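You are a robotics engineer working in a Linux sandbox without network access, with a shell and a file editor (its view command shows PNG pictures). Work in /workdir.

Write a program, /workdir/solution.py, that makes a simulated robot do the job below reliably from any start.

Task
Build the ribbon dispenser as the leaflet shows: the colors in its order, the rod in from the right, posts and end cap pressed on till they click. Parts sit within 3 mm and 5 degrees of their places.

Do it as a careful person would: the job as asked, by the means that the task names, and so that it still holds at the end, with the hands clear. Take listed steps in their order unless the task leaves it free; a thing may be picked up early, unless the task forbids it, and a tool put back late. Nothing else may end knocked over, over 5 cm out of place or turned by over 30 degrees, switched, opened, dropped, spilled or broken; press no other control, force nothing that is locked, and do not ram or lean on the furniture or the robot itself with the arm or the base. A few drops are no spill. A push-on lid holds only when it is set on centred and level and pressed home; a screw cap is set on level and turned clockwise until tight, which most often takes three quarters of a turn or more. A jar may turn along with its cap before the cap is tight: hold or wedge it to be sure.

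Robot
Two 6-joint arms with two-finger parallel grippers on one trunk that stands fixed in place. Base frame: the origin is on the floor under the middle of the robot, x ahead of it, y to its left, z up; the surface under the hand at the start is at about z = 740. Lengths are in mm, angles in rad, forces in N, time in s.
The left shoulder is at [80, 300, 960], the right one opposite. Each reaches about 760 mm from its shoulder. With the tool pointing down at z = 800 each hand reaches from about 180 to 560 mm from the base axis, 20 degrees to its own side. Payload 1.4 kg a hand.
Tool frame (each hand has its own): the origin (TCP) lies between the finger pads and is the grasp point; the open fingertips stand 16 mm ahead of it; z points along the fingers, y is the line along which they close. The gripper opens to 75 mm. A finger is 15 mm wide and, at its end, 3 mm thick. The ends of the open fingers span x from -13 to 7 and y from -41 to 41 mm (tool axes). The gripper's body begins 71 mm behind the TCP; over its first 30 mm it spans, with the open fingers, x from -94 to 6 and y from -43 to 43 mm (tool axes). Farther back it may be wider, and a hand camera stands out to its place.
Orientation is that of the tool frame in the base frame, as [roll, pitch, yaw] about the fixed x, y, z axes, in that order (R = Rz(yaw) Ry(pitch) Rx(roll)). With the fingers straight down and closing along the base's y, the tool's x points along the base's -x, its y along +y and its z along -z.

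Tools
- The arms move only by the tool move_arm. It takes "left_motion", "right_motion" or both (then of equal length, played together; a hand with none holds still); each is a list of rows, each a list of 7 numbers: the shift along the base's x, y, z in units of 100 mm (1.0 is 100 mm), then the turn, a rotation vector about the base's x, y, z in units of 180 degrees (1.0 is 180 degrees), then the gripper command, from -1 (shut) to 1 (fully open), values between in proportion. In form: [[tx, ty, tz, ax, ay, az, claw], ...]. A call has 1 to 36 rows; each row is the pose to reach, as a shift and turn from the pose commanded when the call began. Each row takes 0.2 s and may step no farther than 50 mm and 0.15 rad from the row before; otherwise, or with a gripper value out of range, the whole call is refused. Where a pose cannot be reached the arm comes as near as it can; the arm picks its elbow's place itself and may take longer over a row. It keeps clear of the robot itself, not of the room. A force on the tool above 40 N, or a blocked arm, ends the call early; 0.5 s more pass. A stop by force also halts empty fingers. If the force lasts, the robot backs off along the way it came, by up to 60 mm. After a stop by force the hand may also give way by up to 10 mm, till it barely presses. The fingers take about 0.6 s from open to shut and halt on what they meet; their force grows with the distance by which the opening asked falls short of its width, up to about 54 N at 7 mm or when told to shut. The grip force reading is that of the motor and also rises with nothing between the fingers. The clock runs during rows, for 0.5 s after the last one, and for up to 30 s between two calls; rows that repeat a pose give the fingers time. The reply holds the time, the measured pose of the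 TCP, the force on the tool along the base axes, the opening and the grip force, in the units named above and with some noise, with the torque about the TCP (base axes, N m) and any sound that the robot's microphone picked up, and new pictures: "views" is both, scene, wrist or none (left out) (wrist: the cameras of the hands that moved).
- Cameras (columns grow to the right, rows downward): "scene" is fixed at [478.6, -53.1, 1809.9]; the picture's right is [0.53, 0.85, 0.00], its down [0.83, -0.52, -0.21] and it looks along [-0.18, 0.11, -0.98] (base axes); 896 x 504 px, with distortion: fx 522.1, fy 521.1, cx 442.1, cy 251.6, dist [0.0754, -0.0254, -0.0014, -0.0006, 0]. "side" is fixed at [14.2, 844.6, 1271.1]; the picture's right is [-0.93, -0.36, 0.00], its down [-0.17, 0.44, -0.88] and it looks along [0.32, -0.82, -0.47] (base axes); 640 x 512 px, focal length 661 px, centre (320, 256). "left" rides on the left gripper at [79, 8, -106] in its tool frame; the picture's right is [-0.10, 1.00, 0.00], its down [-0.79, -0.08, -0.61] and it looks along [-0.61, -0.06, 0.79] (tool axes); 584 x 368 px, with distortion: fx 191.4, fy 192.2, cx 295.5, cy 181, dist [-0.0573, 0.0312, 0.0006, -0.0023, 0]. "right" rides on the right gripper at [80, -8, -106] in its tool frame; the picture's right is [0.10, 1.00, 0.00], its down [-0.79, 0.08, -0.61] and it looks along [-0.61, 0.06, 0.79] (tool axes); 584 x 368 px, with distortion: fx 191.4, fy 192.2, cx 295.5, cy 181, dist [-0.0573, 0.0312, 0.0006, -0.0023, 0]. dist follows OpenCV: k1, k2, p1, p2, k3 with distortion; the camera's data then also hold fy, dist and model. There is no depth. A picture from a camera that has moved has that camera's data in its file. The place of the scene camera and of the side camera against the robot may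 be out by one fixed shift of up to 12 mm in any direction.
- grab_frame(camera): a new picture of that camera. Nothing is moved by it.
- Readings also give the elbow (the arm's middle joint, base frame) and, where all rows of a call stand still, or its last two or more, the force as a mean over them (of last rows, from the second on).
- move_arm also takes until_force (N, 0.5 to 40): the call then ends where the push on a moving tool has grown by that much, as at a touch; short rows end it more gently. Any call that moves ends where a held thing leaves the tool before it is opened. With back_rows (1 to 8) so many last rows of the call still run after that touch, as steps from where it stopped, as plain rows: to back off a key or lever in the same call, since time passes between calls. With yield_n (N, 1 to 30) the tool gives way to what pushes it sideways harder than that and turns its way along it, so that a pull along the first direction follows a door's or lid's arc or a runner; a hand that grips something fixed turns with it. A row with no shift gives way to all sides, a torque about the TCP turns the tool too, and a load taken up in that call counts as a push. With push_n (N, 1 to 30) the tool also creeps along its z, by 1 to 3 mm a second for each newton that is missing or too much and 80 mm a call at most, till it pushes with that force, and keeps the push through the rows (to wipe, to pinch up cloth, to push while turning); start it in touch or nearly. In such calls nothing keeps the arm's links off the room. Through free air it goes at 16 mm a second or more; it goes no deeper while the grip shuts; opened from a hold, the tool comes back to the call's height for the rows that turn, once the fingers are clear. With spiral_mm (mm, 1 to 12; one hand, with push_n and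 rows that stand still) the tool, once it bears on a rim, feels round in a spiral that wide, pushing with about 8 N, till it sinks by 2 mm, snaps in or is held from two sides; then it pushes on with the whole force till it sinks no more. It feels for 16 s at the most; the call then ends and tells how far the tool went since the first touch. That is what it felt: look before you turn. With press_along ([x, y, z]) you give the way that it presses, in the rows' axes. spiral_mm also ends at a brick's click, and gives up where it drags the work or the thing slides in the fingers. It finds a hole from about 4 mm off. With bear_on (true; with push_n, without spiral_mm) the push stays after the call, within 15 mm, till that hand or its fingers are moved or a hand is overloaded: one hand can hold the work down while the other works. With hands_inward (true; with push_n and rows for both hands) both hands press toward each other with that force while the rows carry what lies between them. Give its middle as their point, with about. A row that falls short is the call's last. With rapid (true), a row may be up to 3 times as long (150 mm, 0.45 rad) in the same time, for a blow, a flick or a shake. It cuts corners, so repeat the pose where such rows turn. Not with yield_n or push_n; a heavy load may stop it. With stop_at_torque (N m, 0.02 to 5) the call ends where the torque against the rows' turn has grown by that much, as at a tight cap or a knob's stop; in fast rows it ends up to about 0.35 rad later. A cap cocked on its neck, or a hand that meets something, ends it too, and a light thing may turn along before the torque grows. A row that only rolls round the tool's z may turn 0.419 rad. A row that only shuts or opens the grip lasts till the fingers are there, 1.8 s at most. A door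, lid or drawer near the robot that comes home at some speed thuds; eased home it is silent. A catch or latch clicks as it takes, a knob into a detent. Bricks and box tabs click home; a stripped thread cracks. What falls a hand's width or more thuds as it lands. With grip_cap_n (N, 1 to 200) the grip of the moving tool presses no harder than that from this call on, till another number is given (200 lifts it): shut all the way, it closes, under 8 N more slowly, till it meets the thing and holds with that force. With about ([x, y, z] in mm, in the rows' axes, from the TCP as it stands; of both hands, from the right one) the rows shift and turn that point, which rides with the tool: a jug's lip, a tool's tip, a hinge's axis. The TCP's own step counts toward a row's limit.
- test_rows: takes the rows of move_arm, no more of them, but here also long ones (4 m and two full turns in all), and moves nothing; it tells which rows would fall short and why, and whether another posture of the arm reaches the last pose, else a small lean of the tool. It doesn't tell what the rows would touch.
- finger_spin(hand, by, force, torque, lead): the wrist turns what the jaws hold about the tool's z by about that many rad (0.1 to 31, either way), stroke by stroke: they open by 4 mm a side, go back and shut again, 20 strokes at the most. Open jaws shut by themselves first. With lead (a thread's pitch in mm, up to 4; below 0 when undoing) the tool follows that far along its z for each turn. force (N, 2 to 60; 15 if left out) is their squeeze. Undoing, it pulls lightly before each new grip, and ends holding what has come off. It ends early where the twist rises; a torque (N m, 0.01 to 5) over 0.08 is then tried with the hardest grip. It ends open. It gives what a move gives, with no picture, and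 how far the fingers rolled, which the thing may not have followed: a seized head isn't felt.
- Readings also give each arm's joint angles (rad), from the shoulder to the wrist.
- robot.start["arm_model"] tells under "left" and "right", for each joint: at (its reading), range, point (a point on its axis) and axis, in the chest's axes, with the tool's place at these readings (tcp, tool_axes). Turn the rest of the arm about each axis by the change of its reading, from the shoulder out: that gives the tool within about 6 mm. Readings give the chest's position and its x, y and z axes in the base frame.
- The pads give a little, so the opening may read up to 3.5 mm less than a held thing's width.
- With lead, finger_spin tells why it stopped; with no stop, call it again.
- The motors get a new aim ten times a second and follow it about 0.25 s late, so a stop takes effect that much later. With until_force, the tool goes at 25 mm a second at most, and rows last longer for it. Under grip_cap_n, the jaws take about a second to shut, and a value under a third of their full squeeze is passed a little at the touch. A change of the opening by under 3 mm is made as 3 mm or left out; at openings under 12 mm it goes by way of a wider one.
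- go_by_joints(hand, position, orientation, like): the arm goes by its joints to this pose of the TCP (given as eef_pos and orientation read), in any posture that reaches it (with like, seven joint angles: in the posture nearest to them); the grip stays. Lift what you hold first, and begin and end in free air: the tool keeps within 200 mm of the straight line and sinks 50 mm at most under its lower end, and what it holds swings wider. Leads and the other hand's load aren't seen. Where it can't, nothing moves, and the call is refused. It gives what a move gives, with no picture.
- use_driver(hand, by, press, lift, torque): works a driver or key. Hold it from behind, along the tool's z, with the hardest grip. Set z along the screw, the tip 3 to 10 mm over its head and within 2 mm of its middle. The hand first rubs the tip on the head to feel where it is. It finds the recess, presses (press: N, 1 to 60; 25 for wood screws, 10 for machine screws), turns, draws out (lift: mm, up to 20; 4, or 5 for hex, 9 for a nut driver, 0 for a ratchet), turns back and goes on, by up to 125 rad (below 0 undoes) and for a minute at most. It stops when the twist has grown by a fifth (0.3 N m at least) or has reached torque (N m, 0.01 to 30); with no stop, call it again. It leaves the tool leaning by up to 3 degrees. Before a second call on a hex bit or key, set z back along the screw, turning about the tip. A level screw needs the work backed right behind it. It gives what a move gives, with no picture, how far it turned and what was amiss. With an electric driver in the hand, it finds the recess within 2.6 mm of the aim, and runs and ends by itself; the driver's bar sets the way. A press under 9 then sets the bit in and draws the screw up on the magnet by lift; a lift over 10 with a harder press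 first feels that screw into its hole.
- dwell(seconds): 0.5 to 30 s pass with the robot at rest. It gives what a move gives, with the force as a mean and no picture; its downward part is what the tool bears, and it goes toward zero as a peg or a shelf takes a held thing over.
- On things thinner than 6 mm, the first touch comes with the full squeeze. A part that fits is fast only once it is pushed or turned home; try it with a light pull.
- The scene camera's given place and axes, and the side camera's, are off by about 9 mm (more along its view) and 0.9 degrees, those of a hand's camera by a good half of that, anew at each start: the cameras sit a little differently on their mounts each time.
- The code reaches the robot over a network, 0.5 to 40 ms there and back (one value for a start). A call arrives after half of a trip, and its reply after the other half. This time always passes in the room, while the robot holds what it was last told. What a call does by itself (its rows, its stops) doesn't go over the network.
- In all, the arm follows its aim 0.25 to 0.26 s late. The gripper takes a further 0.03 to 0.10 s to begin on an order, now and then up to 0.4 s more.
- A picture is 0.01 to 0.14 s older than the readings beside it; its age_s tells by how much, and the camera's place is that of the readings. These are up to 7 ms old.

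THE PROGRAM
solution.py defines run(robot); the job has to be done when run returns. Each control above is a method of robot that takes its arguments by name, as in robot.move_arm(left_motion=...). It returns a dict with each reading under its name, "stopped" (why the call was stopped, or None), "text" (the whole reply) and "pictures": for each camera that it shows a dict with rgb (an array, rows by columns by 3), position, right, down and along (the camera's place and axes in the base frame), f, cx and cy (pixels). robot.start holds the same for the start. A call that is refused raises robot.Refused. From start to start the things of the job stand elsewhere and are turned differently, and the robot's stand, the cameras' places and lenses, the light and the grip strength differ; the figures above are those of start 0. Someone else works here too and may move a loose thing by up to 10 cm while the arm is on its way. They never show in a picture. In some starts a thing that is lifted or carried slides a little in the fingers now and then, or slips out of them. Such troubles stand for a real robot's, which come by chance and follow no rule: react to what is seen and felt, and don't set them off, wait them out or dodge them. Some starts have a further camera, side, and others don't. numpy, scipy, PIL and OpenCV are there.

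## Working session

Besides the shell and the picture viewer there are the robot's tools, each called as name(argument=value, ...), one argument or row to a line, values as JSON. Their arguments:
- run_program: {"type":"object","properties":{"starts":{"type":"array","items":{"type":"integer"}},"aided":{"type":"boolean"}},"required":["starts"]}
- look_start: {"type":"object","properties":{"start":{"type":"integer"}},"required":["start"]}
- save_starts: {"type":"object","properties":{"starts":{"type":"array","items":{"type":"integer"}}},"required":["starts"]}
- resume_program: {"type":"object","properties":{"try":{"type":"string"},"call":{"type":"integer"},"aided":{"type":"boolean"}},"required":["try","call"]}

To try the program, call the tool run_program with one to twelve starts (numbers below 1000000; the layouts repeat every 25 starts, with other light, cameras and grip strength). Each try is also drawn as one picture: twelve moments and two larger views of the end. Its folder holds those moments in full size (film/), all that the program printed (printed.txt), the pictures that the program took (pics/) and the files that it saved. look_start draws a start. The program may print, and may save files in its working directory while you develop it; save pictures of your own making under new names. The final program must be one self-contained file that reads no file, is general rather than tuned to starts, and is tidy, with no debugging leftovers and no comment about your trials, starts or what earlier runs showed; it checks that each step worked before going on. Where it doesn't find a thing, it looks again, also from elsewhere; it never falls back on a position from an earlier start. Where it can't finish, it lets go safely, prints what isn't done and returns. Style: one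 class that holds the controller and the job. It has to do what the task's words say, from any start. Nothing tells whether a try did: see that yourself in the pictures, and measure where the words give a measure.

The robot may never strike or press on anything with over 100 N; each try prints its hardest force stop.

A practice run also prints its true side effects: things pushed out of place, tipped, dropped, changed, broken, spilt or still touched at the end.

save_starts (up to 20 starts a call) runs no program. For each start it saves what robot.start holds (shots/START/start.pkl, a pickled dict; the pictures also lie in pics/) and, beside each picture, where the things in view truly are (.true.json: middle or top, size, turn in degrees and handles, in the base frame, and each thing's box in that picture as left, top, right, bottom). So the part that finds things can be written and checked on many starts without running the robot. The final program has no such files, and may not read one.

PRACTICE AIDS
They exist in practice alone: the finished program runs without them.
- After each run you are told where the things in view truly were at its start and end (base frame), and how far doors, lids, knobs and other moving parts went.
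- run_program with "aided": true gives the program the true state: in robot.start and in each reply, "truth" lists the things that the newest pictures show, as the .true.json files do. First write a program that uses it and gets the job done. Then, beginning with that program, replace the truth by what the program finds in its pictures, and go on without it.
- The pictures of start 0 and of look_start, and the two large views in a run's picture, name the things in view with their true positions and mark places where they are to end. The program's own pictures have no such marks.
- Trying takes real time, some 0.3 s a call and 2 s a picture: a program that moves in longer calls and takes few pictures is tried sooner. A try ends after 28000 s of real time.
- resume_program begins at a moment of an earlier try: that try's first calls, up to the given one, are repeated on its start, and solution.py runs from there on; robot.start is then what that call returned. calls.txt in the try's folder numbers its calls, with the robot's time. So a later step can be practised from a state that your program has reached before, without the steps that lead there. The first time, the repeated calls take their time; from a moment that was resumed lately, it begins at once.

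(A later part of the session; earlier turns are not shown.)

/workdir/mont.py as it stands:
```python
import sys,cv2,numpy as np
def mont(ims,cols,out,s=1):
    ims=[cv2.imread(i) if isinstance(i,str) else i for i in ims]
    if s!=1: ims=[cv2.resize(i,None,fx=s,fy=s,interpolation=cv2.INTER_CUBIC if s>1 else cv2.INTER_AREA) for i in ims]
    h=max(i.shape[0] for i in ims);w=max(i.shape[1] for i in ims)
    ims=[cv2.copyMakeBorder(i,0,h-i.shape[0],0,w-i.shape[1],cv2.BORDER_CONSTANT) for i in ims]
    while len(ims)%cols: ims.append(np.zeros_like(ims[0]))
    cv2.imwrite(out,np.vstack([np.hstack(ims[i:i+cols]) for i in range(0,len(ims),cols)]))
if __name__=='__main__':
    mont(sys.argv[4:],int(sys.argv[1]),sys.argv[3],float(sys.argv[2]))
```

```bash
cd /workdir && cut -c1-230 runs/014_start23/log.txt
```

```text
resumed /workdir/runs/013_start23/state0155.pkl
155 235s fit yellow spool
  plan -> (left <0 -1 31|yaw 90 lean 10 side 0> 30 <409 16 834|yaw 0 lean 10 side 0> None) 0.1s
155 235s take left yellow spool <0 -1 31|yaw 90 lean 10 side 0> 30
    v50 l [yell] base7 spoo9 purp8 yell8
    shut 29.3 51.3
  vantage -> (3.5 <331 -98 850|yaw 59 lean 42 side 0>) 0.2s
    v51 l [base,yell] base8 base7 spoo9 rod 8 bar7 rod8 divi7 divi9 divi8 divi8 divi10 gree8 pink8 yell7 yell7
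163 251s insert left yellow spool <409 16 834|yaw 0 lean 10 side 0> (left right)
    v52 l [base,yell] base7 base7 spoo9 rod 8 bar7 rod8 divi8 divi9 divi9 divi9 divi9 gree8 pink8 yell7 yell7
    v53 r [base,yell] base8 base8 spoo8 rod 9 rod8 divi7 divi8 divi7 divi6 divi6 gree6 pink6 purp4 yell7 yell7
      off 51.3 [-0.9  1.4  0. ] F [-0.5  0.6 -0.5]
      off 49.4 [ 0. -0.  0.] F [ 0.3  0.4 -0.5]
      off 39.6 [ 0.5 -0.4  0. ] F [-1.1  0.3 -0.7]
    v54 l [base,yell] base8 base8 spoo9 rod 9 bar6 rod8 divi8 divi9 divi8 divi8 divi9 gree8 pink8 yell8
    v55 r [base,yell] base8 base8 spoo8 rod 9 rod8 divi7 divi8 divi7 divi6 divi6 gree6 pink6 purp4 yell7 yell7
    misfit yellow spool [-0.9  1.7 -0.7] [-0.  -0.4 -0.3] doubt [0.3 0.3 0.3 0.  0.6 0.6]
174 262s fit purple spool
  plan -> (left <0 0 31|yaw 90 lean 0 side 0> 30 <402 -25 833|yaw 0 lean 15 side 0> None) 0.1s
174 262s take left purple spool <0 0 31|yaw 90 lean 0 side 0> 30
    v56 l [purp] base8 spoo8 purp9
    shut 29.3 51.0
  vantage -> (3.6 <330 -140 850|yaw 59 lean 42 side 0>) 0.2s
    v57 l [base,purp] base8 spoo9 rod 9 bar8 rod8 divi10 divi8 divi8 divi9 divi9 gree7 pink7 purp8 purp8 yell8
182 278s insert left purple spool <402 -25 833|yaw 0 lean 15 side 0> (left right)
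    v58 l [base,purp] base9 spoo10 rod 8 bar8 rod8 divi9 divi8 divi8 divi9 divi9 gree8 pink7 purp7 purp7 yell8
    v59 r [base,purp] base7 base8 spoo9 rod 9 bar10 rod8 divi8 divi7 divi5 divi6 divi7 gree4 pink8 purp7 purp8 yell7
      off 50.3 [-0.6 -1.3  0. ] F [ 0.2 -0.3  0.1]
      off 47.9 [-1.1 -1.4  0. ] F [-1.   1.2 -1.5]
      off 37.7 [-0.7 -0.8  0. ] F [-1.2  1.7 -0.4]
    v60 l [base,purp] base9 rod 8 bar8 rod8 divi9 divi8 divi8 divi9 divi9 gree7 pink8 purp7 purp8 yell8
    v61 r [base,purp] base8 base7 spoo8 rod 9 bar9 rod8 divi8 divi7 divi5 divi6 divi8 gree4 pink7 purp7 purp7 yell6
    misfit purple spool [ 1.5  1.7 -0.8] [-0.  -0.4 -0.4] doubt [0.4 0.3 0.4 0.  0.7 0.6]
194 289s fit rod
  plan -> (right <104 -2 9|yaw 0 lean -29 side 14> 22 <412 -65 804|yaw -90 lean -30 side -15> None) 0.0s
194 289s take right rod <104 -2 9|yaw 0 lean -29 side 14> 22
    v62 r [rod] rod 9 bar9 rod8 end 8
    shut 20.4 51.0
  vantage -> (2.8 <280 -67 849|yaw 0 lean 29 side 0>) 0.2s
    v63 r [base,rod] rod 9 bar9 rod8 rod7
203 305s insert right rod <412 -65 804|yaw -90 lean -30 side -15> (right left)
    v64 r [base,rod] rod 9 bar9 rod8 rod8
    v65 l [base,rod] base8 base8 spoo9 rod 9 bar8 rod6 rod5 divi8 divi7 divi8 divi9 divi9 gree8 pink8 purp6 yell8 end 8
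      off 196.9 [ 0.  -2.2 -9.6] F [ 0.7 -1.1 -0.9]
      off 194.7 [ 0.   2.  -0.3] F [-0.9 -0.6 -0.4]
      off 183.7 [ 0.   0.1 -0.2] F [ 1.8 -0.8 -0.4]
      off 142.9 [ 0.  -1.3 -2.5] F [ 1.   0.  -0.2]
      off 100.0 [ 0.  -1.3 -2.3] F [ 0.3 -0.1  0. ]
      off 59.0 [ 0.  -1.1 -1.3] F [ 0.1  1.2 -0.5]
      off 17.7 [ 0.   0.1 -1.9] F [-0.8  0.1  0.2]
    v66 r [base,rod] base9 rod 8 rod5 rod5 divi9 divi8 divi7 divi6 gree7 purp8 yell7
    v67 l [base,rod] base8 spoo9 rod 9 bar9 rod3 divi9 divi8 divi8 divi10 divi9 gree8 pink8 purp6 yell8 end 9
    misfit rod [ 0.   0.2 -0.1] [-0.   0.3 -0.1] doubt [1.5 1.4 1.5 0.  1.8 1. ]
219 327s fit end cap
  plan -> (right <0 0 10|yaw 0 lean 0 side 0> 22 <279 -26 760|yaw 119 lean 0 side 0> <279 -26 750|yaw 119 lean -180 side 0>) 3.8s
219 327s take right end cap <0 0 10|yaw 0 lean 0 side 0> 22
    v68 r [end ] rod 9 bar10 end 9
    shut 20.9 51.3
224 339s set_down right <279 -26 760|yaw 119 lean 0 side 0> <279 -26 750|yaw 119 lean -180 side 0>
224 339s park left
    v69 r [end ] base8 spoo9 divi9 divi9 divi9 divi9 divi9 gree8 pink7 purp7 yell8 end 10
    v70 find end cap True [281.4 -24.  750. ] z [-0.02, 0.03, 1.0] x [-0.5, 0.87, -0.03] 0.9s
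    v70 r [end ] base8 spoo9 rod 8 divi9 divi9 divi9 divi9 divi9 gree9 pink8 purp8 yell8
  plan -> (left <0 0 10|yaw -180 lean 0 side 0> 22 <412 136 805|yaw 89 lean 0 side 0> None) 0.1s
232 358s take left end cap <0 0 10|yaw -180 lean 0 side 0> 22
232 358s park right
    v71 l [end ] base8 rod 9 divi7 divi9 divi8 divi6 gree7 pink4 purp7 yell8 end 9
    shut 20.9 51.4
  vantage -> (4.8 <311 97 887|yaw 29 lean 42 side 0>) 0.2s
   ! 239 right hand out of reach, approached as far as the arm can: row 21 (row 21: the arm would meet the other arm; short by 14.0 mm and 0.035 rad)
HALT a pose was out of reach
240 383s set_down left <244 111 761|yaw -90 lean 0 side 0> <244 111 750|yaw 90 lean -180 side 0>
240 383s park right
   ! 241 right hand out of reach, approached as far as the arm can: row 1 (row 1: the arm would meet the other arm; short by 4.0 mm and 0.0 rad)
242 385s set_down left <231 98 761|yaw -90 lean 0 side 0> <231 98 750|yaw 90 lean -180 side 0>
242 385s park right
    v72 l [end ] base7 rod 7 divi9 divi8 divi8 divi7 divi9 gree6 pink6 purp7 yell5 end 9
    v73 find end cap True [229.6  97.9 749.2] z [-0.0, -0.09, 1.0] x [0.01, 1.0, 0.09] 0.6s
    v73 l [end ] base6 rod 8 divi8 divi8 divi9 divi8 divi9 gree6 pink7 purp7 yell6
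251 400s fit end cap
  plan -> (left <0 0 8|yaw -180 lean 0 side 0> 22 <412 136 803|yaw 89 lean 0 side 0> None) 0.0s
251 400s take left end cap <0 0 8|yaw -180 lean 0 side 0> 22
    v74 l [end ] base7 rod 9 rod6 divi9 divi8 divi9 divi8 divi8 gree7 pink8 purp7 yell7 end 9
    shut 20.8 51.0
  vantage -> (4.7 <301 124 887|yaw 14 lean 42 side 0>) 0.2s
   ! 257 right hand out of reach, approached as far as the arm can: row 25 (row 25: the arm would meet the other arm; short by 30.0 mm and 0.052 rad)
HALT a pose was out of reach
258 414s set_down left <338 217 756|yaw 59 lean 0 side 0> <338 218 750|yaw -120 lean -180 side 0>
    v75 l [end ] base6 spoo8 rod3 divi7 pink5 end 9
    v76 find end cap True [341.9 217.1 749.2] z [0.05, 0.06, 1.0] x [-0.51, -0.86, 0.07] 0.8s
    v76 l [end ] base6 spoo9 rod5 divi7 pink7
266 429s fit end cap
  plan -> (left <0 0 8|yaw -180 lean 0 side 0> 22 <412 136 803|yaw 89 lean 0 side 0> None) 0.0s
266 429s take left end cap <0 0 8|yaw -180 lean 0 side 0> 22
    v77 l [end ] base6 spoo9 rod5 divi7 pink6 end 10
    shut 20.8 51.0
  vantage -> (3.7 <289 121 851|yaw 14 lean 29 side 0>) 0.2s
272 438s park right
    v78 l [base,end ] base9 spoo9 rod5 divi8 pink8 end 8
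    v79 r [base,end ] rod 10 bar10
277 447s take right rod <102 -2 9|yaw 0 lean -20 side 14> 22 9
    v80 r [rod] base9 rod 8 rod6 rod5 divi9 divi9 divi7 divi6 gree7 purp8 yell8
    shut 0.0 39.4
HALT the fingers did not close on the rod
286 463s set_down left <230 96 757|yaw -89 lean 0 side 0> <230 97 750|yaw 90 lean -180 side 0>
    v81 l [end ] base6 rod 9 divi8 divi8 divi8 divi8 divi9 gree5 pink5 purp7 yell6 end 9
    v82 find end cap True [230.5  96.5 748.6] z [-0.0, -0.09, 1.0] x [0.01, 1.0, 0.09] 0.7s
    v82 l [end ] base6 rod 9 divi9 divi8 divi8 divi8 divi9 gree6 pink7 purp7 yell6
293 478s fit end cap
  plan -> (left <0 0 10|yaw -180 lean 0 side 0> 22 <412 136 805|yaw 89 lean 0 side 0> None) 0.0s
293 478s take left end cap <0 0 10|yaw -180 lean 0 side 0> 22
    v83 l [end ] base6 rod 7 divi9 divi8 divi9 divi7 divi8 gree7 pink7 purp7 yell6 end 9
    shut 20.8 50.9
  vantage -> (4.6 <311 97 887|yaw 29 lean 42 side 0>) 0.2s
   ! 299 right hand out of reach, approached as far as the arm can: row 14 (row 14: the arm would meet the other arm; short by 6.0 mm and 0.087 rad)
HALT a pose was out of reach
300 490s set_down left <343 223 761|yaw 59 lean 0 side 0> <343 224 750|yaw -120 lean -180 side 0>
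300 490s park right
   ! 301 right hand out of reach, approached as far as the arm can: row 1 (row 1: the arm would meet the other arm; short by 4.0 mm and 0.017 rad)
^^^^^^^^^
  File "solution.py", line 1476, in set_down
    self.travel(arm, M)
    ~~~~~~~~~~~^^^^^^^^
  File "solution.py", line 1247, in travel
    self.park(self.other(arm))
    ~~~~~~~~~^^^^^^^^^^^^^^^^^
  File "solution.py", line 1833, in g
    try: r=f(s,*a,**k)
           ~^^^^^^^^^^
  File "solution.py", line 1261, in park
    self.follow(arm, path + list(np.linspace(path[-1], arm.readings_for(M), 8)[1:]))
    ~~~~~~~~~~~^^^^^^^^^^^^^^^^^^^^^^^^^^^^^^^^^^^^^^^^^^^^^^^^^^^^^^^^^^^^^^^^^^^^^
  File "solution.py", line 1177, in follow
    self.play({arm: self.lead(arm, path + path[-1:])})
    ~~~~~~~~~^^^^^^^^^^^^^^^^^^^^^^^^^^^^^^^^^^^^^^^^^
  File "solution.py", line 1822, in play
    super().play(aims,**k)
    ~~~~~~~~~~~~^^^^^^^^^^
  File "solution.py", line 1164, in play
    raise Halt(self.reply["stopped"] or "a pose was out of reach")
<run_path>.Halt: a pose was out of reach

    misfit divider [-0.1  0.2 -0.5] [ 0.1 -0.2 -0.1] doubt [0.1 0.1 0.1 0.1 0.1 0.1]
    misfit divider [-0.   0.2 -0.3] [ 0.2  0.4 -0.2] doubt [0.1 0.1 0.1 0.1 0.1 0.1]
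    misfit divider [-0.   0.6 -0.5] [-0.1 -0.1  0.1] doubt [0.1 0.1 0.1 0.2 0.1 0.1]
    misfit divider [ 0.1  0.1 -0.4] [-0.1 -0.2 -0.2] doubt [0.1 0.1 0.1 0.1 0.1 0.1]
    misfit divider [ 0.4  0.2 -0.4] [-0.2 -0.1 -0.1] doubt [0.1 0.1 0.1 0.2 0.1 0.1]
    misfit pink spool [ 2.2 -0.4 -0.2] [-0.  -0.2 -0.1] doubt [0.1 0.1 0.1 0.  0.1 0.1]
    misfit green spool [ 0.   0.2 -0.7] [-0.  -0.2 -0.4] doubt [0.1 0.1 0.1 0.  0.2 0.2]
    misfit yellow spool [-0.9  1.2 -0.3] [-0.  -0.5 -0.6] doubt [0.1 0.1 0.1 0.  0.2 0.2]
    misfit purple spool [ 1.1  1.1 -0.2] [0.  0.2 0.1] doubt [0.1 0.1 0.1 0.  0.2 0.2]
    misfit rod [-1.1 -1.1  2. ] [-0.   0.2  1.1] doubt [0.5 1.  1.  0.  0.7 0.7]
END 10 83 pictures, cpu 18.919903535
```

View /workdir/runs/014_start23/film.png

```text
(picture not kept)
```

```bash
cd /workdir && ls runs/014_start23/film; rm -f tmp/a.png; python3 mont.py 3 0.55 tmp/a.png runs/014_start23/v0{61,62,63,64,65,66,68,70,79,80,78,67}.jpg
```

```text
00_0s.png
01_37s.png
02_65s.png
03_83s.png
04_108s.png
05_139s.png
06_178s.png
07_227s.png
08_281s.png
09_335s.png
10_413s.png
11_491s.png
```

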